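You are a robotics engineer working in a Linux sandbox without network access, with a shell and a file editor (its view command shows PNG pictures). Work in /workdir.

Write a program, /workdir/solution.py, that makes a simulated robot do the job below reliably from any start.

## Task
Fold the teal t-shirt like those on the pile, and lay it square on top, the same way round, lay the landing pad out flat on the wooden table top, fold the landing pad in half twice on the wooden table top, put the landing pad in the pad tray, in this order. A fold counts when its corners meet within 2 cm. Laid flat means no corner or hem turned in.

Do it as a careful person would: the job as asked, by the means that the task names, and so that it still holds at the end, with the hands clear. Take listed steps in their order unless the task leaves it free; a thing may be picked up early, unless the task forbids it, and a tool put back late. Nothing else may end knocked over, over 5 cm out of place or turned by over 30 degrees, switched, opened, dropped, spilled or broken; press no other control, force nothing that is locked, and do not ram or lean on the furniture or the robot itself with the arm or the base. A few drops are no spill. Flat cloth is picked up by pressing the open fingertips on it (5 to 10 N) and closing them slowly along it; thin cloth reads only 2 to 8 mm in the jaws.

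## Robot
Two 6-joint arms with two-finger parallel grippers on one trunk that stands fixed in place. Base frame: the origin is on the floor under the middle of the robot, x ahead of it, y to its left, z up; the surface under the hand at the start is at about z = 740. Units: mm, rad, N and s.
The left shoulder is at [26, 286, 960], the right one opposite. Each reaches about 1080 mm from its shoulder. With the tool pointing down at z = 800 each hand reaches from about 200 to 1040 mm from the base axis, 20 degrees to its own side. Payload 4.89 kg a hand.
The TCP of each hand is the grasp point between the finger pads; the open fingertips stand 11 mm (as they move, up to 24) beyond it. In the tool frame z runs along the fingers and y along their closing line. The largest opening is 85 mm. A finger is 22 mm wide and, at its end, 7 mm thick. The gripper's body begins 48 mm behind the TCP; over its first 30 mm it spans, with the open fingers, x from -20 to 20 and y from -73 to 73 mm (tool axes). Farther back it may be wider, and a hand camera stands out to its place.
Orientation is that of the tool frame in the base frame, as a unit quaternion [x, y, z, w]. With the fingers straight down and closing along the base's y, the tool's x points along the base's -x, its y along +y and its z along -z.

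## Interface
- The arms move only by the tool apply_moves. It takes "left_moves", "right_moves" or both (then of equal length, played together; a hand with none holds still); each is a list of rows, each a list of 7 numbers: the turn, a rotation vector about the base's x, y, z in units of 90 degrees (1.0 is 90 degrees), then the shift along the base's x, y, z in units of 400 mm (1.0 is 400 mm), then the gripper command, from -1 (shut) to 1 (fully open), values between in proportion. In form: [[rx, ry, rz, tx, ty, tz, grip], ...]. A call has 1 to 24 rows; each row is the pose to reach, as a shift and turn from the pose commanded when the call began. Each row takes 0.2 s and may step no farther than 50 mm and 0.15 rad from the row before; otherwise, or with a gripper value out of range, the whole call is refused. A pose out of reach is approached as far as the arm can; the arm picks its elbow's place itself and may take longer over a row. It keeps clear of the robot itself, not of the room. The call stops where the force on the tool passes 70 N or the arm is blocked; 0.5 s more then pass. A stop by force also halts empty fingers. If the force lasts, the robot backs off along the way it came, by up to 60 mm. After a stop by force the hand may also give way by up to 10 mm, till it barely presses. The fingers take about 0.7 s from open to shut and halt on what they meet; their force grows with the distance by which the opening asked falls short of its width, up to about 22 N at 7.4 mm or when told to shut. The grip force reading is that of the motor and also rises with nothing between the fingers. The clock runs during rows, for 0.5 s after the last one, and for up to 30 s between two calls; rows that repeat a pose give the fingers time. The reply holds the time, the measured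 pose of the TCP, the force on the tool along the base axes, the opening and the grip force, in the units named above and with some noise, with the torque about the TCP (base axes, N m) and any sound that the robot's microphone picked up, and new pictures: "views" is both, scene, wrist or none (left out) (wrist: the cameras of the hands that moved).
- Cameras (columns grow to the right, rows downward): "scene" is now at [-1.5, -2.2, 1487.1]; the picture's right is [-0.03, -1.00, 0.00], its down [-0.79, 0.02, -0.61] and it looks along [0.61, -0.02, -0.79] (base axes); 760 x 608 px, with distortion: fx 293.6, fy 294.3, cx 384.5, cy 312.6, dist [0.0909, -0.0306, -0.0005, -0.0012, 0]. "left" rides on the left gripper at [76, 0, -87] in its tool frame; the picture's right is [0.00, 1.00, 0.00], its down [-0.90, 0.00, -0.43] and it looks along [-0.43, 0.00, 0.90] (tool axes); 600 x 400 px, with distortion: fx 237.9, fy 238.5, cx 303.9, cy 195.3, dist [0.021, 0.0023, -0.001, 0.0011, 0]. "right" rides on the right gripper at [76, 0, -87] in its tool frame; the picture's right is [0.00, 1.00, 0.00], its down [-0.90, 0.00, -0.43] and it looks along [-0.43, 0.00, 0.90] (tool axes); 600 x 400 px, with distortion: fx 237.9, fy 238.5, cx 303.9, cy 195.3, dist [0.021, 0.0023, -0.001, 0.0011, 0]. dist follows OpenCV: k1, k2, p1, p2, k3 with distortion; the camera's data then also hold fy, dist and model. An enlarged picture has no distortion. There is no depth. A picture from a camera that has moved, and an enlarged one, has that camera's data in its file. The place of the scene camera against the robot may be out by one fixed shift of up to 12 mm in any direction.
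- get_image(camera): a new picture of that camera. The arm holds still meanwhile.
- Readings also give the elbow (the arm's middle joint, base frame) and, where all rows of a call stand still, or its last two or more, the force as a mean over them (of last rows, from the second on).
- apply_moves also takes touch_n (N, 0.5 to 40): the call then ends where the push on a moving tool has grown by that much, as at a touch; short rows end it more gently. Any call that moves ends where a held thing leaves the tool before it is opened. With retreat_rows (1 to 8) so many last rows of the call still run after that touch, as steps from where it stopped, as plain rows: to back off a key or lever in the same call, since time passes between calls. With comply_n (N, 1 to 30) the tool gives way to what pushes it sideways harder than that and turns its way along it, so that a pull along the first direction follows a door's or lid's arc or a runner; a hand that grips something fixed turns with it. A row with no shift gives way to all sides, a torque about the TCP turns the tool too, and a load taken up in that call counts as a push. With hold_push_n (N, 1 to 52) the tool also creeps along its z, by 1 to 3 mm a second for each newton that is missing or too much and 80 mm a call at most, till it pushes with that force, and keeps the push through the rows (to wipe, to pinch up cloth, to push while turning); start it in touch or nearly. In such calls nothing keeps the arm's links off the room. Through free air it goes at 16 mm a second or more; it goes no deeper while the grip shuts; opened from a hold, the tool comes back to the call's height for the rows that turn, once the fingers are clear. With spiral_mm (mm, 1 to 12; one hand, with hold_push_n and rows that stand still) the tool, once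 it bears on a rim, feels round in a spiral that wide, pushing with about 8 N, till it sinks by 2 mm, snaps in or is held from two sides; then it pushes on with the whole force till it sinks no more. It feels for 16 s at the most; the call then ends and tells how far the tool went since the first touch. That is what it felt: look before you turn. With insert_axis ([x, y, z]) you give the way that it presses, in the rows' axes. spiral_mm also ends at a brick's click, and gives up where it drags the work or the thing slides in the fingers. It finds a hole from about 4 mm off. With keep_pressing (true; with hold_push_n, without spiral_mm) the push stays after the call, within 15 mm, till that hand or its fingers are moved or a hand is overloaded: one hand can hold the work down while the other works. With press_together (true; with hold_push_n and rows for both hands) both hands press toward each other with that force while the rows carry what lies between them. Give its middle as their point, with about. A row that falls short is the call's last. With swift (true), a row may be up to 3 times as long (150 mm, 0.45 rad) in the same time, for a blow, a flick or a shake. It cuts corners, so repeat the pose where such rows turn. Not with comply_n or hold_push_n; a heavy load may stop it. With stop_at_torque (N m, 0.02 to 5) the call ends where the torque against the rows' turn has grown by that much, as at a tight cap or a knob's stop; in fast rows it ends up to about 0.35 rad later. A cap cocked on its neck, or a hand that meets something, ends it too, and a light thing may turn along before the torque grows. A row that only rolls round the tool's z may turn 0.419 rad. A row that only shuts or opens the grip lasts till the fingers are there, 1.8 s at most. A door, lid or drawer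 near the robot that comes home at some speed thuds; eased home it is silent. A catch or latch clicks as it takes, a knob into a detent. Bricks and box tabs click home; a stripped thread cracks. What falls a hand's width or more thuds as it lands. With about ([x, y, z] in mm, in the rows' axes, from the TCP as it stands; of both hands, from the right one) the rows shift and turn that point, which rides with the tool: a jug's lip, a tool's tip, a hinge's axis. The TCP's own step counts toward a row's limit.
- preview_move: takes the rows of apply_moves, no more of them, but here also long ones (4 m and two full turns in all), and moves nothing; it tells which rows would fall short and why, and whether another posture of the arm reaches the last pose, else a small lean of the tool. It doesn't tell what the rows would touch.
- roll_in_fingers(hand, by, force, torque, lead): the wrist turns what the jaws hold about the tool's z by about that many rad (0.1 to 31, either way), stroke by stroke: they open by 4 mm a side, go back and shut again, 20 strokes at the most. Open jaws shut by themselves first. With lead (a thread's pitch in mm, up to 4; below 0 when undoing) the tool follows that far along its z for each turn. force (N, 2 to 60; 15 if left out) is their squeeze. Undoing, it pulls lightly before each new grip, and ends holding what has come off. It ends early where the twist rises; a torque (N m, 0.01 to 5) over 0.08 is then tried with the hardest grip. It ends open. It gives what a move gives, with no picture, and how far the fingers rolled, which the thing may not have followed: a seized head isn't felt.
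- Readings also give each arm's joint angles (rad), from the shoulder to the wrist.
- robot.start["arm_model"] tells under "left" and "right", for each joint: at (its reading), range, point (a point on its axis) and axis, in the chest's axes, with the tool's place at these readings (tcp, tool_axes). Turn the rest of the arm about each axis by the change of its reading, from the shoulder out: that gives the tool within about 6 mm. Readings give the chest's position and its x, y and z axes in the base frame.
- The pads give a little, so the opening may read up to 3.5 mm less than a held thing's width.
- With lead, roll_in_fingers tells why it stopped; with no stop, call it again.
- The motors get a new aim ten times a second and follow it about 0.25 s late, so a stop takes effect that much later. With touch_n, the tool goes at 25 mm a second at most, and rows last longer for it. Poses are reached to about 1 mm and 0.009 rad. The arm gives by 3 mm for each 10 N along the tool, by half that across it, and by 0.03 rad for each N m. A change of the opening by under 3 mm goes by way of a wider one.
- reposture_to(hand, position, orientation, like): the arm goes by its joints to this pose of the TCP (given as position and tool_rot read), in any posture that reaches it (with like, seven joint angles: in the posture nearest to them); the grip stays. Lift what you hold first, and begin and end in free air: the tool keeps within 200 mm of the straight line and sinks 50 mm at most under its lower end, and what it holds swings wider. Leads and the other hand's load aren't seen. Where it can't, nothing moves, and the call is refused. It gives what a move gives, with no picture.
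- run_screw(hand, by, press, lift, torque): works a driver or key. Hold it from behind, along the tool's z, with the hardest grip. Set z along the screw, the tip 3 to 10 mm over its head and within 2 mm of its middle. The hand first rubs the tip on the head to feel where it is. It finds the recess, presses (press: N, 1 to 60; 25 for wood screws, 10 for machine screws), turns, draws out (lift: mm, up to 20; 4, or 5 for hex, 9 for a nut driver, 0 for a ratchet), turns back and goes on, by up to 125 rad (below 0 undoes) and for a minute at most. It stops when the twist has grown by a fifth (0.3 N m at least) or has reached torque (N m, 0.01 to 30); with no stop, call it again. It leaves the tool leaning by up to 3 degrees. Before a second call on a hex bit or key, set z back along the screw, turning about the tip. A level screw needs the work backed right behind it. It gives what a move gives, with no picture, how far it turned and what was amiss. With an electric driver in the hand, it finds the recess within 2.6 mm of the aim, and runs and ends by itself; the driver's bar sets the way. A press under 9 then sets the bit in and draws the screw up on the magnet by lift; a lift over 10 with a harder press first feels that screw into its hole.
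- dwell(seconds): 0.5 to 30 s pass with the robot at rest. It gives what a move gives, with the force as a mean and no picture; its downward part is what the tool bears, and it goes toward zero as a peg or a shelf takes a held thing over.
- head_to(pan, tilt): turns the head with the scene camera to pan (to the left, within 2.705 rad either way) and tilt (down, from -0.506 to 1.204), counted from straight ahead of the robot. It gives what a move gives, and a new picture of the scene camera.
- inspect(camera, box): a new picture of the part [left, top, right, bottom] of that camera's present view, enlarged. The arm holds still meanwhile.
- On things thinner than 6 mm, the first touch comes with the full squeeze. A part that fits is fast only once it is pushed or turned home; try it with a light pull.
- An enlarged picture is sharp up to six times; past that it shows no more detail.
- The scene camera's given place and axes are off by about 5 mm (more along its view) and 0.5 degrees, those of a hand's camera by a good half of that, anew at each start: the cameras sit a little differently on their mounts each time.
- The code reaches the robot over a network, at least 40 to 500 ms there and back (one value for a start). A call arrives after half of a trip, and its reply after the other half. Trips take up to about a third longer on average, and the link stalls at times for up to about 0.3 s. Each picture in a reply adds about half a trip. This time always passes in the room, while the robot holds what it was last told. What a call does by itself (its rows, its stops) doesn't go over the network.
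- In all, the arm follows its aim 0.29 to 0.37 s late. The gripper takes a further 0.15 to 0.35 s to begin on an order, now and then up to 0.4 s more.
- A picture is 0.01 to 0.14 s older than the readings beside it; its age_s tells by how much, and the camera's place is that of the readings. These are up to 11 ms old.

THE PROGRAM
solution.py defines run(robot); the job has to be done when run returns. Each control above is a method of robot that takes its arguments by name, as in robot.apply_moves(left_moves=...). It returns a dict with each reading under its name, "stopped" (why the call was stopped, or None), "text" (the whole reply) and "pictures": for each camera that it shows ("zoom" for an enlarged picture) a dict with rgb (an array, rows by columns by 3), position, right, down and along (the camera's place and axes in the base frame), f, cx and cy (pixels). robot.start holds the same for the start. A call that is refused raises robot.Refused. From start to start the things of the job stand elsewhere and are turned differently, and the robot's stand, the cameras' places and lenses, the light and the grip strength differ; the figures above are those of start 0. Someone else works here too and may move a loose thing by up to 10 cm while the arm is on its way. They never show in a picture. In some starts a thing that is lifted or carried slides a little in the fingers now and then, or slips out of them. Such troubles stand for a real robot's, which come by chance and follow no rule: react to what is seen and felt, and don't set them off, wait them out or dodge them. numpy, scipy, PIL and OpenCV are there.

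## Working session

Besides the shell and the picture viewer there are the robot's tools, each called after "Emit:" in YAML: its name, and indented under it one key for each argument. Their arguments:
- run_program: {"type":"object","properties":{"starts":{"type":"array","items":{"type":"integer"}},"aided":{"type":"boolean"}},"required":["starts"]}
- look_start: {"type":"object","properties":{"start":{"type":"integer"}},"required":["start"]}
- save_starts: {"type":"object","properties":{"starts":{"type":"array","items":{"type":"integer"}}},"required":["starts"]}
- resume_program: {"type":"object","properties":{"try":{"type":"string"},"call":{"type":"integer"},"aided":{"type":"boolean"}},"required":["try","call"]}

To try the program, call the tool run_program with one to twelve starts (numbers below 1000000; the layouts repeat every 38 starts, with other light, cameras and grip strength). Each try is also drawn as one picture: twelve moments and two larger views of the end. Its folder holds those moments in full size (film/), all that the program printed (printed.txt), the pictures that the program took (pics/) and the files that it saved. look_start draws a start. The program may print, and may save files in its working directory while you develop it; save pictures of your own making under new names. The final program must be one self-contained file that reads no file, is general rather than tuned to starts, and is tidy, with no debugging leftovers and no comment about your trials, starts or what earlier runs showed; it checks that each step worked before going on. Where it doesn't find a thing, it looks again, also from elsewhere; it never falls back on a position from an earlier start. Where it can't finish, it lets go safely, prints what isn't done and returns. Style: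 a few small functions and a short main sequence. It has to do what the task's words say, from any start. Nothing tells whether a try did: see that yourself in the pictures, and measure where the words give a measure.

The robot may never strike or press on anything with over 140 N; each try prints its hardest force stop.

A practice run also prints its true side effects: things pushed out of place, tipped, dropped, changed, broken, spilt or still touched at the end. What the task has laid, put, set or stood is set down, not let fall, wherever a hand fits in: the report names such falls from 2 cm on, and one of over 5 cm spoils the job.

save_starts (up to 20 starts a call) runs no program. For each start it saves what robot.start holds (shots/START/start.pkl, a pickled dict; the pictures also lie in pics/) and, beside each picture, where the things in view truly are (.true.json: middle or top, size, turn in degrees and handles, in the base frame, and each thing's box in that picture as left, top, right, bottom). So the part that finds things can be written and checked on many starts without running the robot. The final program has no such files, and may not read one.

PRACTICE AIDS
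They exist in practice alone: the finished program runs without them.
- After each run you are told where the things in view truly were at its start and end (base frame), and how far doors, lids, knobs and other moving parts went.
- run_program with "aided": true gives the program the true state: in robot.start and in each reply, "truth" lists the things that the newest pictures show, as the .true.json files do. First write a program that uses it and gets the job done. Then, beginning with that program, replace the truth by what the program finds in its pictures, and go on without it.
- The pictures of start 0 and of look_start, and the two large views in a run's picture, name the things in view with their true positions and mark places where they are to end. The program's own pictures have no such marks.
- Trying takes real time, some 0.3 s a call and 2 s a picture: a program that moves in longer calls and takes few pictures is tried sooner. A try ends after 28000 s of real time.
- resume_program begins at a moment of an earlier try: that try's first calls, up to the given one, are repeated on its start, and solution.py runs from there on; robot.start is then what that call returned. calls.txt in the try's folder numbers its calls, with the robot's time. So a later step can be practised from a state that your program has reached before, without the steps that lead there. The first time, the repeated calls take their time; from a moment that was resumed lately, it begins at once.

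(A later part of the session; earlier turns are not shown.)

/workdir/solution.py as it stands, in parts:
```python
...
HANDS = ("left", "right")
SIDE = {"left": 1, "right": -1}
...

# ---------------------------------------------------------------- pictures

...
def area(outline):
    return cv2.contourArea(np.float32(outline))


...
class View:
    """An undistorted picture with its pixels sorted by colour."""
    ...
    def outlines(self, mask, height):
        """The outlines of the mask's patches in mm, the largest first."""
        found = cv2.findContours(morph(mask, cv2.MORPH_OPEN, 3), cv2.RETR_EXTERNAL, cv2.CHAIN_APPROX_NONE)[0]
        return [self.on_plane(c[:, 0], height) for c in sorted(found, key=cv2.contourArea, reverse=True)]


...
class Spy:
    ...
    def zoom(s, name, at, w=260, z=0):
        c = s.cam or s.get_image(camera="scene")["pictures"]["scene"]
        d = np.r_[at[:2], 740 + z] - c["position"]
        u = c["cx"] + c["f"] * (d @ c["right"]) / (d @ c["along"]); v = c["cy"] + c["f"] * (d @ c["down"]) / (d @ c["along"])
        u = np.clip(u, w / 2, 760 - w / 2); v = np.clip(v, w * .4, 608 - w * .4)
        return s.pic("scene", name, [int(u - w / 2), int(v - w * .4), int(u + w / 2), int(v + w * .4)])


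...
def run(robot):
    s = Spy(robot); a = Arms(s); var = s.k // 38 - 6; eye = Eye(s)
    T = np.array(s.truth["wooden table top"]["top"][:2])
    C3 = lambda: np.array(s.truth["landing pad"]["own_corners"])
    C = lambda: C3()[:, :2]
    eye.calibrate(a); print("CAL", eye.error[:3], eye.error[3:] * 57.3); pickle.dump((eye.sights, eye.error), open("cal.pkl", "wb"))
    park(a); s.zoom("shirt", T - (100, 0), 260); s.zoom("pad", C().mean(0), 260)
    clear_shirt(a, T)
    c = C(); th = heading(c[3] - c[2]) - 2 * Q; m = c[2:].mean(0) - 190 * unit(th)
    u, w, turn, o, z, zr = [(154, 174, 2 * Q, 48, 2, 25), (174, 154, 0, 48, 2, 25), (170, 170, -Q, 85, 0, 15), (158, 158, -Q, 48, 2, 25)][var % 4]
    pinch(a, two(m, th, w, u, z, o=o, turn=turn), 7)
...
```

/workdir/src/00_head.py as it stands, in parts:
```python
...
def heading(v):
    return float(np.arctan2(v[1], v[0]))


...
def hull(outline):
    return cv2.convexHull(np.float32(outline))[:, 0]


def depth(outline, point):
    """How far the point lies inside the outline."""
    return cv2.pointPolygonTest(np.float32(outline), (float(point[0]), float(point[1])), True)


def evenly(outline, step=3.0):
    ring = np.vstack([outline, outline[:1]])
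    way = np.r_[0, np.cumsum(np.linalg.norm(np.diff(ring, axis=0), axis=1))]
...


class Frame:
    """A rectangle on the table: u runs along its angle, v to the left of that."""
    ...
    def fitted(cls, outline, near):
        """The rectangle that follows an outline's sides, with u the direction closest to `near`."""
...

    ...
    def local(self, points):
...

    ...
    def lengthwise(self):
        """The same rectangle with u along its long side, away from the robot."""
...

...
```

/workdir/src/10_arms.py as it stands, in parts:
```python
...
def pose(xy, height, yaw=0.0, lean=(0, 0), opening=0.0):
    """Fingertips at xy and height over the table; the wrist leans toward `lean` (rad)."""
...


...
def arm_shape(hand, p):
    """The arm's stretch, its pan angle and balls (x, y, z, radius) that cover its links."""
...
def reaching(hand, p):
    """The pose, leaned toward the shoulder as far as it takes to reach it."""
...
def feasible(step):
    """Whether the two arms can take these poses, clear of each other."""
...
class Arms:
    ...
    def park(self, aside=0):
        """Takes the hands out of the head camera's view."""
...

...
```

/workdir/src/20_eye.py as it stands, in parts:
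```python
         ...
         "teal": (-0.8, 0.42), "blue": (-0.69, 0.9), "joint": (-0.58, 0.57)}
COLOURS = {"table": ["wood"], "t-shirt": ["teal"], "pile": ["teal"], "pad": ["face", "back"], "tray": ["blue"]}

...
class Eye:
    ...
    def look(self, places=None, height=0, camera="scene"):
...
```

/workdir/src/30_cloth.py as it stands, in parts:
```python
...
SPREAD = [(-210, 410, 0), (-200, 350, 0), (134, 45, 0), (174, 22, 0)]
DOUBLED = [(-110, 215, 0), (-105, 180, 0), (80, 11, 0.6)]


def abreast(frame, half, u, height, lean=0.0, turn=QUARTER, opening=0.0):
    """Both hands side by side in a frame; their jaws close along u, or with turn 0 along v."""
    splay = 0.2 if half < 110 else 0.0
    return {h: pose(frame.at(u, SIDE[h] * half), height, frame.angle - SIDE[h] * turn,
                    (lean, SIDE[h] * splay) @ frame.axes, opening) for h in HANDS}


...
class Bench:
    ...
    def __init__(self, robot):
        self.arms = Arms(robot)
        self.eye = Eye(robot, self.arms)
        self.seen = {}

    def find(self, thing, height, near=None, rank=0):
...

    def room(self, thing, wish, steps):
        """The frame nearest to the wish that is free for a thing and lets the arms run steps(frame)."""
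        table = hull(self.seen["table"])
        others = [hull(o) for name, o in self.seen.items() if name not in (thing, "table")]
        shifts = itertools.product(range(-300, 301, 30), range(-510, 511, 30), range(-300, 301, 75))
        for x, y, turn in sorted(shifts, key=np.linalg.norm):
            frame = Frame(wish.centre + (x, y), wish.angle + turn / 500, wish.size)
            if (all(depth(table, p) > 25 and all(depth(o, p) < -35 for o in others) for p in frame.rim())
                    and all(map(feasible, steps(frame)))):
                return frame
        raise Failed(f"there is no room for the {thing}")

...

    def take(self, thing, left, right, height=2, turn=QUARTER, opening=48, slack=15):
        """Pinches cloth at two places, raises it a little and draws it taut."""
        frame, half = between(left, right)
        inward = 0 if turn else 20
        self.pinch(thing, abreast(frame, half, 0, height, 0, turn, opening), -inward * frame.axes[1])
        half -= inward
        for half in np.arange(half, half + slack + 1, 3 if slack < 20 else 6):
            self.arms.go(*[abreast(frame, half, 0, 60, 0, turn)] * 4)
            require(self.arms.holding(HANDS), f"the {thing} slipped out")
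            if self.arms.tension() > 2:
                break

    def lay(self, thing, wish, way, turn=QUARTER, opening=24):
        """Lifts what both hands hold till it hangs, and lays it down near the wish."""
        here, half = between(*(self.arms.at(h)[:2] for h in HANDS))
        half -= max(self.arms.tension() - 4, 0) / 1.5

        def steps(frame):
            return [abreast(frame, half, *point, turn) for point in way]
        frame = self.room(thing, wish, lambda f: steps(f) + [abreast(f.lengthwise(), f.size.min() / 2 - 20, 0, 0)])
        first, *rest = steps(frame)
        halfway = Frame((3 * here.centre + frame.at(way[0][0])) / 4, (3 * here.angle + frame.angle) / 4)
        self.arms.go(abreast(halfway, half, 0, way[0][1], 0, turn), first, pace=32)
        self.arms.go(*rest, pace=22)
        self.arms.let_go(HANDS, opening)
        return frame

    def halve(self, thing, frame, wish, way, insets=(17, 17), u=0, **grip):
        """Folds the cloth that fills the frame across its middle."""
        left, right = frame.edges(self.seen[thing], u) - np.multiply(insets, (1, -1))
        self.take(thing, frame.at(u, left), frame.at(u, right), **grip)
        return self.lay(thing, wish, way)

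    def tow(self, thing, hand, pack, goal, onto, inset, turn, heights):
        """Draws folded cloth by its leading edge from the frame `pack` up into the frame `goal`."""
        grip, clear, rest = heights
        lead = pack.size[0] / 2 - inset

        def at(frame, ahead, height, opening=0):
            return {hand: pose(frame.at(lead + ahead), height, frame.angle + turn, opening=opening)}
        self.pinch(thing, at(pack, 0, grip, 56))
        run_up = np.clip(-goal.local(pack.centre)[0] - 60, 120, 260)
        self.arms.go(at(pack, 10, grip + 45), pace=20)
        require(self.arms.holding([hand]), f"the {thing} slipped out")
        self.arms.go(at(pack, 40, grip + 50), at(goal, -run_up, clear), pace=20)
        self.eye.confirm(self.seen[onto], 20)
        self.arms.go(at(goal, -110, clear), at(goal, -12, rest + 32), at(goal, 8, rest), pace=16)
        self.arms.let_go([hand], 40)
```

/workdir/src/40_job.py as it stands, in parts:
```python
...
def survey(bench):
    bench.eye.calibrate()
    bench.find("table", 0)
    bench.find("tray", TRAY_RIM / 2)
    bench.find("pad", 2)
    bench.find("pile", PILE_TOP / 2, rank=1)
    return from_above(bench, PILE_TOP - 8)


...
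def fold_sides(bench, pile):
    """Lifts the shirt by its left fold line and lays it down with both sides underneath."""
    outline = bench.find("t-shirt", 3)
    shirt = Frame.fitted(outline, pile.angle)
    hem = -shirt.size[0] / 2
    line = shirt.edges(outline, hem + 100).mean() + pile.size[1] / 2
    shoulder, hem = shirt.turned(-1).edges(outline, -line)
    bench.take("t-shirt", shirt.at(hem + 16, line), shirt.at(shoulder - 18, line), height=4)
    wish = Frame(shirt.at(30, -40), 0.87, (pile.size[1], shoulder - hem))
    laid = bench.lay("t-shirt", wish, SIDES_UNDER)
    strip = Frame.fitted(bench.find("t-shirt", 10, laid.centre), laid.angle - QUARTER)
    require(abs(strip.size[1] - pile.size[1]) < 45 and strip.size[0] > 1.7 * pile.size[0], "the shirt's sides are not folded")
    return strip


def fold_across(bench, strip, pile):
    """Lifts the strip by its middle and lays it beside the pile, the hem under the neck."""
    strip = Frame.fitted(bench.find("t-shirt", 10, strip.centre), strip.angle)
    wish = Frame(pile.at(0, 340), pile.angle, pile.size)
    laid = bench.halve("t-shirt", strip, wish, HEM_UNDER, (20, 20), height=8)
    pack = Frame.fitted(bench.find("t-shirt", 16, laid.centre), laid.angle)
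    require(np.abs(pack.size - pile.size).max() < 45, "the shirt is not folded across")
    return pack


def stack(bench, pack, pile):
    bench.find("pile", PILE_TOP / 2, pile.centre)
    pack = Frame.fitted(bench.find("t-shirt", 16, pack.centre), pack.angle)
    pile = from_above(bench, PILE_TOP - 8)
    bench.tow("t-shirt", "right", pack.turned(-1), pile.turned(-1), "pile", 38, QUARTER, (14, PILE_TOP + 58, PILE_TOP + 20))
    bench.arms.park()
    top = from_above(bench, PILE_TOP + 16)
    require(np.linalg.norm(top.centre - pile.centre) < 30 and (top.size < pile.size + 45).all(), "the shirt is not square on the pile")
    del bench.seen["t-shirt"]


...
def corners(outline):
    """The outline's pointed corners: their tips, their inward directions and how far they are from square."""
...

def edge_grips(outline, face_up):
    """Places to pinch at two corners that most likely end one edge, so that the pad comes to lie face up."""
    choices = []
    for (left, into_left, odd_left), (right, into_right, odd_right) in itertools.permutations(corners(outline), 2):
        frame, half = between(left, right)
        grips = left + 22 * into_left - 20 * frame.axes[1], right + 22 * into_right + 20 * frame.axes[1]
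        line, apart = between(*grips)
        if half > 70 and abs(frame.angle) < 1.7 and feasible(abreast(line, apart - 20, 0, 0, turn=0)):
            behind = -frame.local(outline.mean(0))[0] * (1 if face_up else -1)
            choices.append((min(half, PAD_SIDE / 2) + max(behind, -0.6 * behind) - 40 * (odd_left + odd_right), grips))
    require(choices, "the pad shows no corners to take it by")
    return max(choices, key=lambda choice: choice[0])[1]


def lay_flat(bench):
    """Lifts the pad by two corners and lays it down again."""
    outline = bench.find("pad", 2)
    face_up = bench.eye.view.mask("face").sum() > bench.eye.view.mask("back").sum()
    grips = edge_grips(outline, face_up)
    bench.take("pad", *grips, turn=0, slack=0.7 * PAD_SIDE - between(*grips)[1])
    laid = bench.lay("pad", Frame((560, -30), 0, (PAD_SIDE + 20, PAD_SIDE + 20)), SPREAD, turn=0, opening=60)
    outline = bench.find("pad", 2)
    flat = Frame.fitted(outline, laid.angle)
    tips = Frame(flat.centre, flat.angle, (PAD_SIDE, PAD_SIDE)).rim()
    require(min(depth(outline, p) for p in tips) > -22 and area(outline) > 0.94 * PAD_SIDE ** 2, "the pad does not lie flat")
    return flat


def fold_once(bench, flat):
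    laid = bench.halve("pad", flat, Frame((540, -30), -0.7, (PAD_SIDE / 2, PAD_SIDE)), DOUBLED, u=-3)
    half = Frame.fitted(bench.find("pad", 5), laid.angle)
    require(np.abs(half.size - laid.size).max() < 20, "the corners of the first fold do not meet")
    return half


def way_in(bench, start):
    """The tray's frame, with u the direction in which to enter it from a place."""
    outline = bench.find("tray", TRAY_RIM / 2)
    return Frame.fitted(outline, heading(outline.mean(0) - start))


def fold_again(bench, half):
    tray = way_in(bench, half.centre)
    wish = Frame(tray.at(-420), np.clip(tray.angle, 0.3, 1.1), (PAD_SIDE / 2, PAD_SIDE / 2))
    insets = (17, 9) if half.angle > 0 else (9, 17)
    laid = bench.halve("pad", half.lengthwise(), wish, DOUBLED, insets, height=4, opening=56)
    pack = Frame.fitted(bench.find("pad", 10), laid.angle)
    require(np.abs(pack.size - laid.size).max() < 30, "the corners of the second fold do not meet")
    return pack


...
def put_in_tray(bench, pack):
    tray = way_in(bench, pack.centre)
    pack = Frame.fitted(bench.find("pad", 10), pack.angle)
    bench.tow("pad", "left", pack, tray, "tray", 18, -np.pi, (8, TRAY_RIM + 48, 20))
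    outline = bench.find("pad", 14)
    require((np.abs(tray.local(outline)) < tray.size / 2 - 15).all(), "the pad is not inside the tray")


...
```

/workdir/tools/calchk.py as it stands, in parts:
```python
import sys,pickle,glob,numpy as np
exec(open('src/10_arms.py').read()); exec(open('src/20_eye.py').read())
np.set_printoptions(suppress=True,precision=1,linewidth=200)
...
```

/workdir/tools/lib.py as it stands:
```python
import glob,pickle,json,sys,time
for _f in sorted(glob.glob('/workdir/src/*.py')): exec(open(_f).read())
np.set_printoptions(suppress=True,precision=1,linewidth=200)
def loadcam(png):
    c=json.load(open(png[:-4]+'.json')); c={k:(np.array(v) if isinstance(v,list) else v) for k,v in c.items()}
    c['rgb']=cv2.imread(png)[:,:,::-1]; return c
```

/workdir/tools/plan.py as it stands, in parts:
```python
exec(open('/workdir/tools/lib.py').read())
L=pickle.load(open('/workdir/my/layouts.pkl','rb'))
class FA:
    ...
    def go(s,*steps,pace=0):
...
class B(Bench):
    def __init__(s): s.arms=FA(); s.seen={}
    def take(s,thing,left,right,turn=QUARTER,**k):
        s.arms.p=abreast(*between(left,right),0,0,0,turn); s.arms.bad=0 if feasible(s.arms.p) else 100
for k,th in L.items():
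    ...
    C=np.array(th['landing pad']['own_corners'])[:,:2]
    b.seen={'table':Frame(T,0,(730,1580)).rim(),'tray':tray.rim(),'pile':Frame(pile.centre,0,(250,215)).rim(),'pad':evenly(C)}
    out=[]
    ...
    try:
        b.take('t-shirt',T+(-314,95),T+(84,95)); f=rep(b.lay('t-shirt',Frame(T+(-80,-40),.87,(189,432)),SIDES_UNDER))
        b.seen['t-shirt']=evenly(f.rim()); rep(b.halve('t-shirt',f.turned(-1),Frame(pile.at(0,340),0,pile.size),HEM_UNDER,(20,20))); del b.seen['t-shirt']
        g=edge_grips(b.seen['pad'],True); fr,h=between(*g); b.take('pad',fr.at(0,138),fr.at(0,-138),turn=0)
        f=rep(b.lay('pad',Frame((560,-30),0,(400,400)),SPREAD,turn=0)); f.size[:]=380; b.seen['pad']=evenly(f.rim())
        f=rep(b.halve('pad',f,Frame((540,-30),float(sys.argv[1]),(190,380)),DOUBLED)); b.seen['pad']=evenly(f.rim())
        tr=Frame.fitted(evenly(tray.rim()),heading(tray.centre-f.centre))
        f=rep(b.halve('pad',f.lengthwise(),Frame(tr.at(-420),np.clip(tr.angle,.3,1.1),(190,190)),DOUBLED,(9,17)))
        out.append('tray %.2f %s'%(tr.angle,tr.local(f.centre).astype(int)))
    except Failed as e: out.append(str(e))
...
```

```bash
cd /workdir && python3 - <<'EOF'
import re
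def sub(f,*pairs):
    s=open(f).read()
    for a,b in pairs:
        assert s.count(a)==1,(f,a,s.count(a)); s=s.replace(a,b)
    open(f,'w').write(s)
open('tools/ed.py','w').write('''def sub(f,*pairs):
    s=open(f).read()
    for a,b in pairs:
        assert s.count(a)==1,(f,a,s.count(a)); s=s.replace(a,b)
    open(f,'w').write(s)
''')
sub('src/30_cloth.py',
('''def abreast(frame, half, u, height, lean=0.0, turn=QUARTER, opening=0.0):
    """Both hands side by side in a frame; their jaws close along u, or with turn 0 along v."""
    splay = 0.2 if half < 110 else 0.0
    return {h: pose(frame.at(u, SIDE[h] * half), height, frame.angle - SIDE[h] * turn,
                    (lean, SIDE[h] * splay) @ frame.axes, opening) for h in HANDS}''',
'''def abreast(frame, half, u, height, lean=0.0, turns=ALONG, opening=0.0):
    """Both hands side by side in a frame, leaning apart if they are close."""
    splay = np.interp(half, (90, 130), (0.2, 0))
    return {h: pose(frame.at(u, SIDE[h] * half), height, frame.angle + turn, (lean, SIDE[h] * splay) @ frame.axes, opening)
            for h, turn in zip(HANDS, turns)}'''),
('''(80, 11, 0.6)]
''','''(80, 11, 0.6)]
# Turns of the two hands that make their jaws close along u, or across it
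ALONG, ACROSS = (-QUARTER, QUARTER), (0, 0)
'''),
('''def room(self, thing, wish, steps):
        """The frame nearest to the wish that''','''def room(self, thing, wishes, steps):
        """The frame nearest to one of the wishes that'''),
('for x, y, turn in sorted(shifts, key=np.linalg.norm):','for (x, y, turn), wish in itertools.product(sorted(shifts, key=np.linalg.norm), wishes):'),
('height=2, turn=QUARTER, opening=48','height=2, turns=ALONG, opening=48'),
('inward = 0 if turn else 20','inward = 20 if turns == ACROSS else 0'),
('height, 0, turn, opening)','height, 0, turns, opening)'),
('0, 60, 0, turn)]','0, 60, 0, turns)]'),
('''wish, way, turn=QUARTER, opening=24):
        """Lifts what both hands hold till it hangs, and lays it down near the wish."""''','''wishes, way, opening=24):
        """Lifts what both hands hold till it hangs, and lays it down near one of the wishes."""'''),
('''/ 1.5
''','''/ 1.5
        turns = [self.arms.at(h)[3] - here.angle for h in HANDS]
'''),
('*point, turn)','*point, turns)'),
('self.room(thing, wish,','self.room(thing, wishes,'),
('way[0][1], 0, turn)','way[0][1], 0, turns)'),
('frame, wish, way, insets','frame, wishes, way, insets'),
('self.lay(thing, wish, way)','self.lay(thing, wishes, way)'),
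('''        run_up = np.clip(-goal.local(pack.centre)[0] - 60, 120, 260)
        self.arms.go(at(pack, 10, grip + 45), pace=20)''','''        run_up = np.clip(-goal.local(pack.centre)[0] - 40, 120, 260)
        self.arms.go(at(pack, 5, grip + 45), pace=20)'''),
('at(pack, 40, grip + 50)','at(pack, 20, grip + 55)'))
sub('src/40_job.py',
('line), height=4)','line), 4, (-QUARTER, -QUARTER))'),
('"t-shirt", wish, SIDES','"t-shirt", [wish], SIDES'),('strip, wish, HEM','strip, [wish], HEM'),
('0, 0, turn=0)','0, 0, turns=ACROSS)'),('*grips, turn=0','*grips, turns=ACROSS'),
('Frame((560, -30), 0, (PAD_SIDE + 20, PAD_SIDE + 20)), SPREAD, turn=0,','[Frame((560, -30), 0, (PAD_SIDE + 20, PAD_SIDE + 20))], SPREAD,'),
('Frame((540, -30), -0.7, (PAD_SIDE / 2, PAD_SIDE))','[Frame((540, -30), -0.7, (PAD_SIDE / 2, PAD_SIDE))]'),
('''def way_in(bench, start):
    """The tray's frame, with u the direction in which to enter it from a place."""
    outline = bench.find("tray", TRAY_RIM / 2)
    return Frame.fitted(outline, heading(outline.mean(0) - start))


''',''),
('''    tray = way_in(bench, half.centre)
    wish = Frame(tray.at(-420), np.clip(tray.angle, 0.3, 1.1), (PAD_SIDE / 2, PAD_SIDE / 2))
''','''    """Folds the doubled pad and lays it before the tray, the new fold toward it."""
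    tray = Frame.fitted(bench.find("tray", TRAY_RIM / 2), QUARTER / 2)
    wishes = [Frame(side.at(-320), side.angle, (PAD_SIDE / 2, PAD_SIDE / 2)) for side in map(tray.turned, (-1, 0, 1))]
'''),
('lengthwise(), wish,','lengthwise(), wishes,'),
('''    tray = way_in(bench, pack.centre)
    pack = Frame.fitted(bench.find("pad", 10), pack.angle)
''','''    pack = Frame.fitted(bench.find("pad", 10), pack.angle)
    outline = bench.find("tray", TRAY_RIM / 2)
    tray = Frame.fitted(outline, heading(outline.mean(0) - pack.at(-200)))
'''))
sub('tools/plan.py',('turn=QUARTER,**k','height=0,turns=ALONG,**k'),('0,0,0,turn)','0,0,0,turns)'),("T+(84,95))","T+(84,95),4,(-QUARTER,-QUARTER))"),
("Frame(T+(-80,-40),.87,(189,432))","[Frame(T+(-80,-40),.87,(189,432))]"),("Frame(pile.at(0,340),0,pile.size)","[Frame(pile.at(0,340),0,pile.size)]"),("-138),turn=0","-138),turns=ACROSS"),
("Frame((560,-30),0,(400,400)),SPREAD,turn=0","[Frame((560,-30),0,(400,400))],SPREAD"),("Frame((540,-30),float(sys.argv[1]),(190,380))","[Frame((540,-30),float(sys.argv[1]),(190,380))]"),
("heading(tray.centre-f.centre))","QUARTER/2)"),("Frame(tr.at(-420),np.clip(tr.angle,.3,1.1),(190,190))","[Frame(q.at(-320),q.angle,(190,190)) for q in map(tr.turned,(-1,0,1))]"),
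("        out.append('tray","        tr=Frame.fitted(evenly(tray.rim()),heading(tray.centre-f.at(-200))); out.append('tray"))
EOF
python3 tools/plan.py -0.7 | sed 's/\[-80 -40\] 0.87 //; s/  */ /g'
```

```text
0 [ 705 -300] | [-100 -35] 0.00 | [-115 210] 0.00 | [-135 270] -0.70 | [-141 556] 0.15 | tray 0.15 [-354 -25] 0.5s
1 [ 555 -250] | [ 20 -125] 0.15 | [ 5 220] 0.00 | [-15 220] -0.70 | [-179 610] 0.01 | tray 0.01 [-290 0] 1.7s
2 [ 605 -150] | [-40 -5] 0.00 | [-45 30] -0.15 | [-95 120] -0.70 | [-108 345] 0.29 | tray 0.29 [-319 0] 0.7s
3 [ 705 -150] | [-130 -35] 0.00 | [-115 0] 0.00 | [-135 90] -0.70 | [-156 398] 0.01 | tray 0.01 [-319 0] 0.3s
4 [ 705 -300] | [-100 -35] 0.00 | [-115 60] 0.00 | [-135 240] -0.70 | [-98 333] 0.45 | tray 0.45 [-320 0] 0.4s
5 [ 655 -250] | [-70 -65] 0.15 | [-95 130] 0.00 | [-145 160] -0.70 | [-237 561] -0.11 | tray -0.11 [-320 0] 0.6s
6 [ 655 -100] | [-130 -5] 0.00 | [-95 70] 0.00 | [-115 70] -0.70 | [-195 395] 0.43 | tray 0.43 [-399 -29] 0.4s
7 [ 655 -200] | [-70 -5] 0.00 | [-95 170] 0.00 | [-115 170] -0.70 | [-186 563] 0.10 | tray 0.10 [-320 0] 0.6s
8 [ 605 -250] | [-10 -65] 0.15 | [-45 220] 0.00 | [-65 220] -0.70 | [-32 291] 1.25 | tray 1.25 [-367 47] 1.1s
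9 [ 655 -200] | [-70 -5] 0.00 | [-95 170] 0.00 | [-115 170] -0.70 | [-143 611] -0.11 | tray -0.11 [-319 0] 0.6s
10 [ 705 -100] | [-130 -65] 0.00 | [-115 40] 0.00 | [-135 70] -0.70 | [-168 433] -0.02 | tray -0.02 [-320 0] 0.3s
11 [ 705 -250] | [-100 -65] 0.00 | [-115 190] 0.00 | [-135 220] -0.70 | [-152 633] -0.35 | tray -0.35 [-299 -56] 0.4s
12 [ 755 -200] | [-160 -35] 0.00 | [-135 170] 0.00 | [-125 200] -0.70 | [-209 642] -0.24 | tray -0.09 [-347 -32] 0.4s
13 [ 755 -150] | [-160 -65] 0.00 | [-135 120] 0.00 | [-125 150] -0.70 | [-174 596] -0.28 | tray -0.28 [-348 -8] 0.3s
14 [ 655 -100] | [-130 -5] 0.00 | [-95 70] 0.00 | [-115 70] -0.70 | [-205 588] -0.09 | tray -0.09 [-287 -27] 0.4s
15 [ 605 -200] | [-10 -35] 0.00 | [-135 80] 0.00 | [-95 170] -0.70 | [-91 271] 0.68 | tray 0.68 [-320 0] 0.9s
16 [ 705 -200] | [-100 -65] 0.00 | [-115 170] 0.00 | [-135 170] -0.70 | [-177 501] 0.22 | tray 0.22 [-355 -22] 0.3s
17 [ 705 -250] | [-100 -65] 0.00 | [-115 220] 0.00 | [-135 220] -0.70 | [-194 611] 0.08 | tray 0.08 [-349 2] 0.4s
18 [ 655 -200] | [-70 -5] 0.00 | [-95 80] -0.15 | [-145 140] -0.70 | [-127 483] -0.18 | tray -0.18 [-320 0] 0.6s
19 [ 655 -200] | [-70 -5] 0.00 | [-95 170] 0.00 | [-115 170] -0.70 | [-160 622] -0.30 | tray -0.30 [-302 -57] 0.6s
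20 [ 755 -150] | [-160 -65] 0.00 | [-135 30] 0.00 | [-155 120] -0.55 | [-171 336] 0.31 | tray 0.31 [-377 18] 0.3s
21 [ 605 -150] | [-40 -5] 0.00 | [-45 120] 0.00 | [-65 120] -0.70 | [-137 643] -0.26 | tray -0.26 [-283 -21] 0.7s
22 [ 755 -250] | [-130 -65] 0.00 | [-135 190] 0.00 | [-125 250] -0.70 | [-175 361] 0.59 | tray 0.59 [-403 -16] 0.4s
23 [ 605 -250] | [-10 -65] 0.15 | [-45 220] 0.00 | [-65 220] -0.70 | [-214 592] 0.14 | tray 0.14 [-320 0] 1.1s
24 [ 655 -200] | [-70 -5] 0.00 | [-95 170] 0.00 | [-115 170] -0.70 | [-148 615] -0.02 | tray -0.02 [-379 -31] 0.6s
25 [ 655 -150] | [-70 -35] 0.00 | [-125 90] 0.00 | [-115 120] -0.70 | [-98 210] 0.92 | tray 0.92 [-362 5] 0.5s
26 [ 755 -150] | [-160 -65] 0.00 | [-135 120] 0.00 | [-125 150] -0.70 | [-167 505] -0.11 | tray -0.11 [-376 -36] 0.3s
27 [ 655 -150] | [-70 -35] 0.00 | [-95 120] 0.00 | [-115 120] -0.70 | [-114 249] 1.62 | tray 1.62 [-403 124] 1.0s
28 [ 705 -200] | [-100 -65] 0.00 | [-115 80] 0.00 | [-135 140] -0.70 | [-195 577] -0.35 | tray -0.35 [-320 0] 0.3s
29 [ 605 -200] | [-10 -35] 0.00 | [-45 110] 0.00 | [-95 140] -0.70 | [ 25 189] 1.41 | tray 1.41 [-324 29] 0.9s
30 [ 655 -300] | [-70 -65] 0.15 | [-125 90] 0.00 | [-145 240] -0.70 | [-88 311] 0.54 | tray 0.54 [-320 0] 0.6s
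31 [ 655 -200] | [-70 -5] 0.00 | [-95 170] 0.00 | [-115 170] -0.70 | [-101 295] 0.82 | tray 0.82 [-382 23] 0.6s
32 [ 755 -150] | [-160 -65] 0.00 | [-135 120] 0.00 | [-125 150] -0.70 | [-236 536] 0.03 | tray 0.03 [-320 -29] 0.3s
33 [ 705 -100] | [-130 -65] 0.00 | [-115 70] 0.00 | [-135 70] -0.70 | [-156 414] 0.13 | tray 0.28 [-394 -41] 0.5s
34 [ 705 -150] | [-130 -35] 0.00 | [-115 120] 0.00 | [-135 120] -0.70 | [-218 534] 0.07 | tray 0.07 [-320 0] 0.3s
35 [ 705 -150] | [-130 -35] 0.00 | [-115 120] 0.00 | [-135 120] -0.70 | [-196 502] 0.08 | tray 0.08 [-320 0] 0.3s
36 [ 755 -250] | [-130 -65] 0.00 | [-135 160] 0.00 | [-155 220] -0.55 | [-195 594] -0.13 | tray -0.13 [-319 0] 0.3s
37 [ 755 -300] BAD2 | [-130 -35] 0.00 BAD5 | [-135 120] 0.00 | [-155 210] -0.55 | [-139 499] 0.08 | tray 0.08 [-319 0] 0.3s
```

```bash
cd /workdir && sed -i 's/"tray", 18, -np.pi,/"tray", 18, 0,/' src/40_job.py && cat > dev/spy.py <<'EOF'


import pickle, time, sys, os, re, traceback
T0 = time.time()
STD = ("time_s", "left_", "right_", "chest", "head", "left joints", "right joints", "stops so far")
np.set_printoptions(suppress=True, precision=2, linewidth=200)
I = lambda v: str(np.round(v).astype(int).tolist()).replace(" ", "")
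_m = re.search(r"start(\d+)", os.getcwd()); K = int(_m.group(1)) if _m else 0


class Spy:
    def __init__(s, robot):
        s.r = robot; s.start = robot.start; s.Refused = robot.Refused; s.truth = {}; s.n = 0; s.calls = 0; s.last = robot.start; s.zoom = None
        sys.stdout = open("log.txt", "w", buffering=1)
        s.note(robot.start)

    def note(s, r):
        t = r.get("truth") or []
        for o in t if isinstance(t, list) else t.get("things", []):
            if o["name"].startswith("folded") and o["centre"][2] < 760: continue
            s.truth.setdefault(o["name"], {}).update(o)
            old = s.truth.get("_" + o["name"])
            if "corners" in o and (old is None or np.abs(np.array(old) - o["own_corners"]).max() > 2):
                s.truth["_" + o["name"]] = o["own_corners"]
                print("    TRUE", o["name"][:4], str([o["own_corners"], o.get("neck"), o["top_z"], o["lies_open"]]).replace(".0,", ",").replace(".0]", "]").replace(" ", ""))

    def __getattr__(s, name):
        def call(**kw):
            r = getattr(s.r, name)(**kw)
            s.calls += 1
            if name == "apply_moves":
                s.last = r
                for l in r["text"].split("\n"):
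                    if not l.startswith(STD): print("   ! call", s.calls, l[:200])
                s.say("   hold" if "hold_push_n" in kw else "      ")
            s.zoom = r.get("pictures", {}).get("zoom", s.zoom)
            s.note(r)
            return r
        return call

    def say(s, tag=""):
        L = s.last
        print(tag, "#%d t=%.0f w=%.0f" % (s.calls, L["time_s"], time.time() - T0), *["%s %s F%s o%.1f g%.0f" % (h[0], I(L[h + "_position"]), I(L[h + "_wrist_force"]), L[h + "_opening"], L[h + "_grip_force"]) for h in HANDS])

    def keep(s, name):
        s.n += 1
        name = "%02d_%s" % (s.n, name)
        pickle.dump({**s.zoom, "truth": s.truth, "error": s.bench.eye.error}, open(name + ".pkl", "wb"))
        cv2.imwrite(name + ".png", s.zoom["rgb"][:, :, ::-1])


FITS = []
_fitted = Frame.fitted.__func__
def _fit(cls, outline, near):
    FITS.append(_fitted(cls, outline, near)); return FITS[-1]
Frame.fitted = classmethod(_fit)


def watched(step):
    def inner(bench, *a, **k):
        s = bench.arms.robot; s.bench = bench; name = step.__name__; verdict = "ok"
        print("BEGIN", name, "#%d" % s.calls)
        try:
            return step(bench, *a, **k)
        except Exception as e:
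            verdict = "FAIL " + str(e); raise
        finally:
            s.keep(name); f = FITS[-1] if FITS else Frame((0, 0), 0); t = ""
            shirt = name in SHIRT_STEPS
            o = s.truth.get("teal t-shirt" if shirt else "landing pad")
            if o and name != "survey":
                c3 = np.array(o["own_corners"]); c = f.local(c3[:, :2])
                if shirt: t = "corners %s neck %s" % (I(c), I(f.local(o["neck"][:2])))
                elif name == "lay_flat": t = "sides " + I(np.linalg.norm(c - np.roll(c, 1, 0), axis=1))
                elif name == "fold_once": t = "pairs %s %s max %.0f" % (I(c[0] - c[3]), I(c[1] - c[2]), np.sort(np.linalg.norm(c3[:, None] - c3, axis=2))[:, 1].max())
                else: t = "corners %s max %.0f" % (I(c - c.mean(0)), np.linalg.norm(c3[:, None] - c3, axis=2).max())
                t += " top %d open %.2f" % (o["top_z"] - 740, o["lies_open"])
            if o and name in ("survey", "stack"): t += " pile " + I(f.local(s.truth["folded teal t-shirt"]["centre"][:2]))
            print("STEP", name, "t=%.0f" % s.last["time_s"], I(f.centre), "%.2f" % f.angle, "size", I(f.size), t, verdict)
    inner.__name__ = step.__name__
    return inner


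SHIRT_STEPS = ("survey", "fold_sides", "fold_across", "stack")
for _n in SHIRT_STEPS + ("lay_flat", "fold_once", "fold_again", "put_in_tray"): globals()[_n] = watched(globals()[_n])
_run = run
def run(robot):
    _run(Spy(robot))
EOF
cat > dev/once.py <<'EOF'

_attempt = attempt
def attempt(tries, step, bench, *known):
    return _attempt({"fold_pad": 1, "lay_flat": 3}.get(step.__name__, 2), step, bench, *known)
_require = require
def require(condition, otherwise):
    if not condition and any(w in str(otherwise) for w in ("do not meet", "not folded", "not square", "not inside")): return print("WAIVED", otherwise)
    _require(condition, otherwise)
EOF
cat > tools/build.sh <<'EOF'
#!/bin/sh
cd /workdir && cat src/*.py "$@" > solution.py && python3 -m py_compile solution.py && wc -l solution.py
EOF
cat > tools/steps.sh <<'EOF'
#!/bin/sh
# steps.sh RUN [pattern]
cd /workdir; for d in runs/$1_*; do echo "== ${d#*start} L$(( ${d#*start} % 38 ))"; grep -E "^(STEP (${2:-.})|WAIVED|VAR|Gave|   !)" $d/log.txt | sed 's/^STEP //; s/; the commanded.*//' | cut -c1-170; done
EOF
chmod +x tools/*.sh; tools/build.sh dev/spy.py dev/once.py
cat > /tmp/a.py <<'EOF'
exec(open('/workdir/tools/lib.py').read())
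L=pickle.load(open('/workdir/my/layouts.pkl','rb'))
for k in range(0,38,3):
    c=pickle.load(open(f'shots/{k}/start.pkl','rb'))['pictures']['scene']; Km=np.array([[c['f'],0,c['cx']],[0,c['fy'],c['cy']],[0,0,1]])
    c['rgb']=cv2.undistort(c['rgb'],Km,np.array(c.pop('dist'))); t0=time.time(); v=View(c); T=np.array(L[k]['wooden table top']['top'][:2])
    print(k,*[(n,[((o.mean(0)-T).astype(int).tolist(),int(area(o)/1000)) for o in v.outlines(COLOURS[n],h)]) for n,h in (('table',0),('t-shirt',3),('pad',2),('tray',17))],'%.2f'%(time.time()-t0))
    o=v.outlines(COLOURS['pad'],2)[0]; print('    ',[((p-T).astype(int).tolist(),round(a,2)) for p,b,a in corners(o)], np.array(edge_grips(o,True)-T).astype(int).tolist())
EOF
python3 /tmp/a.py | sed 's/np.float64//g'
```

```text
759 solution.py
0 ('table', [([-29, 28], 600)]) ('t-shirt', [([-113, -7], 142), ([-167, -419], 38)]) ('pad', [([-197, 406], 136)]) ('tray', [([160, 634], 39)]) 0.18
     [([-51, 614], (0.26)), ([-408, 562], (0.26)), ([-353, 202], (0.2)), ([7, 249], (0.14))] [[-29, 259], [-320, 223]]
3 ('table', [([14, 92], 669)]) ('t-shirt', [([-109, -3], 147), ([-153, -420], 42)]) ('pad', [([-223, 402], 139)]) ('tray', [([155, 396], 55)]) 0.12
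     [([-68, 611], (0.38)), ([-382, 582], (0.81)), ([-397, 205], (0.26)), ([-20, 246], (0.3))] [[-59, 255], [-365, 225]]
6 ('table', [([9, -127], 667), ([-157, 613], 81)]) ('t-shirt', [([-103, -23], 142), ([-174, -432], 37)]) ('pad', [([-175, 387], 138)]) ('tray', [([166, 563], 69)]) 0.12
     [([10, 561], (0.3)), ([-351, 583], (0.13)), ([-374, 218], (0.2)), ([1, 197], (0.28))] [[-33, 213], [-337, 230]]
9 ('table', [([12, -87], 604), ([-64, 689], 96)]) ('t-shirt', [([-110, -4], 143), ([-176, -419], 38)]) ('pad', [([-200, 413], 138)]) ('tray', [([174, 574], 61)]) 0.12
     [([17, 545], (0.16)), ([-340, 641], (0.22)), ([-411, 280], (0.39)), ([-76, 188], (0.39))] [[-6, 514], [-83, 226]]
12 ('table', [([-14, 86], 616)]) ('t-shirt', [([-122, 7], 140), ([-190, -406], 29)]) ('pad', [([-209, 420], 141)]) ('tray', [([74, 663], 33)]) 0.12
     [([-42, 613], (0.34)), ([-406, 595], (0.38)), ([-391, 228], (0.19)), ([-13, 244], (0.26))] [[-49, 258], [-355, 244]]
15 ('table', [([46, 120], 919)]) ('t-shirt', [([-109, 9], 147), ([-132, -390], 24)]) ('pad', [([-199, 384], 48)]) ('tray', [([166, 488], 60)]) 0.11
     [([-105, 481], (0.21)), ([-199, 504], (0.81)), ([-250, 517], (0.06)), ([-314, 492], (0.23)), ([-304, 394], (0.7)), ([-313, 287], (0.27)), ([-115, 261], (0.81)), ([-72, 293], (0.08)), ([-82, 384], (0.55)), ([-83, 438], (0.03))] [[-114, 294], [-275, 300]]
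18 ('table', [([-5, 92], 597)]) ('t-shirt', [([-118, -3], 144), ([-172, -409], 29)]) ('pad', [([-212, 407], 140)]) ('tray', [([189, 426], 68)]) 0.12
     [([-46, 607], (0.12)), ([-410, 565], (0.58)), ([-428, 524], (0.09)), ([-377, 203], (0.27)), ([-2, 247], (0.25))] [[-57, 570], [-23, 277]]
21 ('table', [([14, 147], 583)]) ('t-shirt', [([-114, 5], 145), ([-154, -405], 35)]) ('pad', [([-228, 424], 135)]) ('tray', [([147, 601], 71)]) 0.12
     [([-39, 594], (0.14)), ([-374, 628], (0.18)), ([-412, 556], (0.74)), ([-413, 500], (0.76)), ([-400, 244], (0.21)), ([-64, 225], (0.44))] [[-57, 560], [-78, 261]]
24 ('table', [([-17, 51], 754)]) ('t-shirt', [([-108, 2], 147), ([-175, -420], 39)]) ('pad', [([-201, 428], 143)]) ('tray', [([231, 648], 72)]) 0.12
     [([-1, 600], (0.09)), ([-375, 633], (0.23)), ([-404, 256], (0.26)), ([-27, 233], (0.36))] [[-18, 564], [-42, 266]]
27 ('table', [([42, 110], 957)]) ('t-shirt', [([-117, 7], 144), ([-160, -403], 40)]) ('pad', [([-202, 376], 47)]) ('tray', [([-17, 667], 69)]) 0.12
     [([-110, 470], (0.43)), ([-254, 511], (0.07)), ([-312, 491], (0.17)), ([-306, 387], (0.75)), ([-319, 280], (0.22)), ([-73, 294], (0.25)), ([-87, 381], (0.38)), ([-87, 428], (0.14))] [[-115, 291], [-281, 294]]
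30 ('table', [([49, 112], 802)]) ('t-shirt', [([-95, -6], 151), ([-121, -417], 26)]) ('pad', [([-199, 428], 144)]) ('tray', [([206, 477], 62)]) 0.12
     [([-76, 658], (0.24)), ([-390, 589], (0.45)), ([-429, 543], (0.02)), ([-336, 201], (0.27)), ([29, 293], (0.37))] [[-9, 298], [-306, 226]]
33 ('table', [([-2, 140], 509)]) ('t-shirt', [([-106, 4], 144), ([-145, -390], 30)]) ('pad', [([-219, 416], 138)]) ('tray', [([217, 570], 71)]) 0.12
     [([-51, 614], (0.2)), ([-415, 567], (0.81)), ([-395, 218], (0.12)), ([-23, 253], (0.38))] [[-63, 260], [-364, 239]]
36 ('table', [([-96, -264], 358), ([-12, 697], 107), ([202, 190], 148)]) ('t-shirt', [([-87, -11], 130), ([-166, -437], 41)]) ('pad', [([-219, 410], 141)]) ('tray', [([131, 556], 62)]) 0.12
     [([-37, 597], (0.11)), ([-409, 584], (0.66)), ([-406, 224], (0.31)), ([-27, 235], (0.34))] [[-52, 561], [-46, 267]]
```

```bash
cd /workdir && python3 - <<'EOF'
exec(open('tools/ed.py').read())
sub('src/40_job.py',
('''    bench.find("table", 0)
''','''    bench.arms.park()
    wood = bench.eye.look().outlines(["wood"], 0)
    require(wood, "the table is nowhere to be seen")
    bench.table = hull(np.vstack(wood))
'''),
('def edge_grips(outline, face_up):','def edge_grips(outline, face_up, table):'),
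('''        if half > 70 and abs(frame.angle) < 1.7 and feasible(abreast(line, apart - 20, 0, 0, turns=ACROSS)):
''','''        if (half > 70 and abs(frame.angle) < 1.7 and all(depth(table, p) > 30 for p in grips)
                and feasible(abreast(line, apart - 20, 0, 0, turns=ACROSS))):
'''),
('- 40 * (odd_left + odd_right)','- 40 * (odd_left + odd_right + abs(frame.angle))'),
('edge_grips(outline, face_up)\n','edge_grips(outline, face_up, bench.table)\n'))
sub('src/30_cloth.py',('self.seen = {}','self.table, self.seen = None, {}'),
('''        table = hull(self.seen["table"])
''',''),('if name not in (thing, "table")','if name != thing'),('depth(table, p) > 25','depth(self.table, p) > 25'))
sub('src/20_eye.py',('"table": ["wood"], ',''))
sub('tools/plan.py',("b.seen={'table':Frame(T,0,(730,1580)).rim(),","b.table=Frame(T,0,(730,1580)).rim(); b.seen={"),("True);","True,b.table);"))
EOF
cat > /tmp/a.py <<'EOF'
exec(open('/workdir/tools/lib.py').read())
L=pickle.load(open('/workdir/my/layouts.pkl','rb'))
def gap(P):
    a,b=(arm_shape(h,reaching(h,P[h]))[2] for h in HANDS); d=(np.linalg.norm(a[:, None, :3] - b[None, :, :3], axis=2) - a[:, None, 3] - b[None, :, 3]); return round(d.min())
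for k in (1,5,11,14,15,23,27,28,29,32):
    c=pickle.load(open(f'shots/{k}/start.pkl','rb'))['pictures']['scene']; Km=np.array([[c['f'],0,c['cx']],[0,c['fy'],c['cy']],[0,0,1]])
    c['rgb']=cv2.undistort(c['rgb'],Km,np.array(c.pop('dist'))); t0=time.time(); v=View(c); T=np.array(L[k]['wooden table top']['top'][:2])
    o=v.outlines(COLOURS['pad'],2)[0]
    try: g=edge_grips(o,True,Frame(T,0,(730,1580)).rim()); print(k,np.array(g-T).astype(int).tolist(),end=' ')
    except Failed as e: print(k,e,end=' ')
    print([gap(abreast(Frame(T+(-115,372),0),h,0,0,turns=ACROSS)) for h in (40,50,60,70,80)])
EOF
python3 /tmp/a.py
```

```text
1 [[-122, 283], [-283, 289]] [-19, 1, 21, 41, 61]
5 [[-250, 460], [-288, 303]] [-19, 1, 21, 41, 61]
11 [[-249, 456], [-286, 303]] [-19, 1, 21, 41, 61]
14 [[-222, 471], [-90, 302]] [-19, 1, 21, 41, 61]
15 [[-257, 475], [-290, 319]] [-19, 1, 21, 41, 61]
23 [[-242, 461], [-111, 295]] [-19, 1, 21, 41, 61]
27 [[-261, 470], [-296, 312]] [-19, 1, 21, 41, 61]
28 [[-241, 465], [-281, 306]] [-19, 1, 21, 41, 61]
29 [[-228, 467], [-96, 301]] [-19, 1, 21, 41, 61]
32 [[-224, 459], [-87, 288]] [-19, 1, 21, 41, 61]
```

```bash
cd /workdir && python3 - <<'EOF'
exec(open('tools/ed.py').read())
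sub('src/40_job.py',('min(half, PAD_SIDE / 2) + max(behind, -0.6 * behind)','min(half, PAD_SIDE / 2) / 2 + 2 * max(behind, -0.6 * behind)'))
EOF
tools/build.sh dev/spy.py dev/once.py
```

```text
762 solution.py
```

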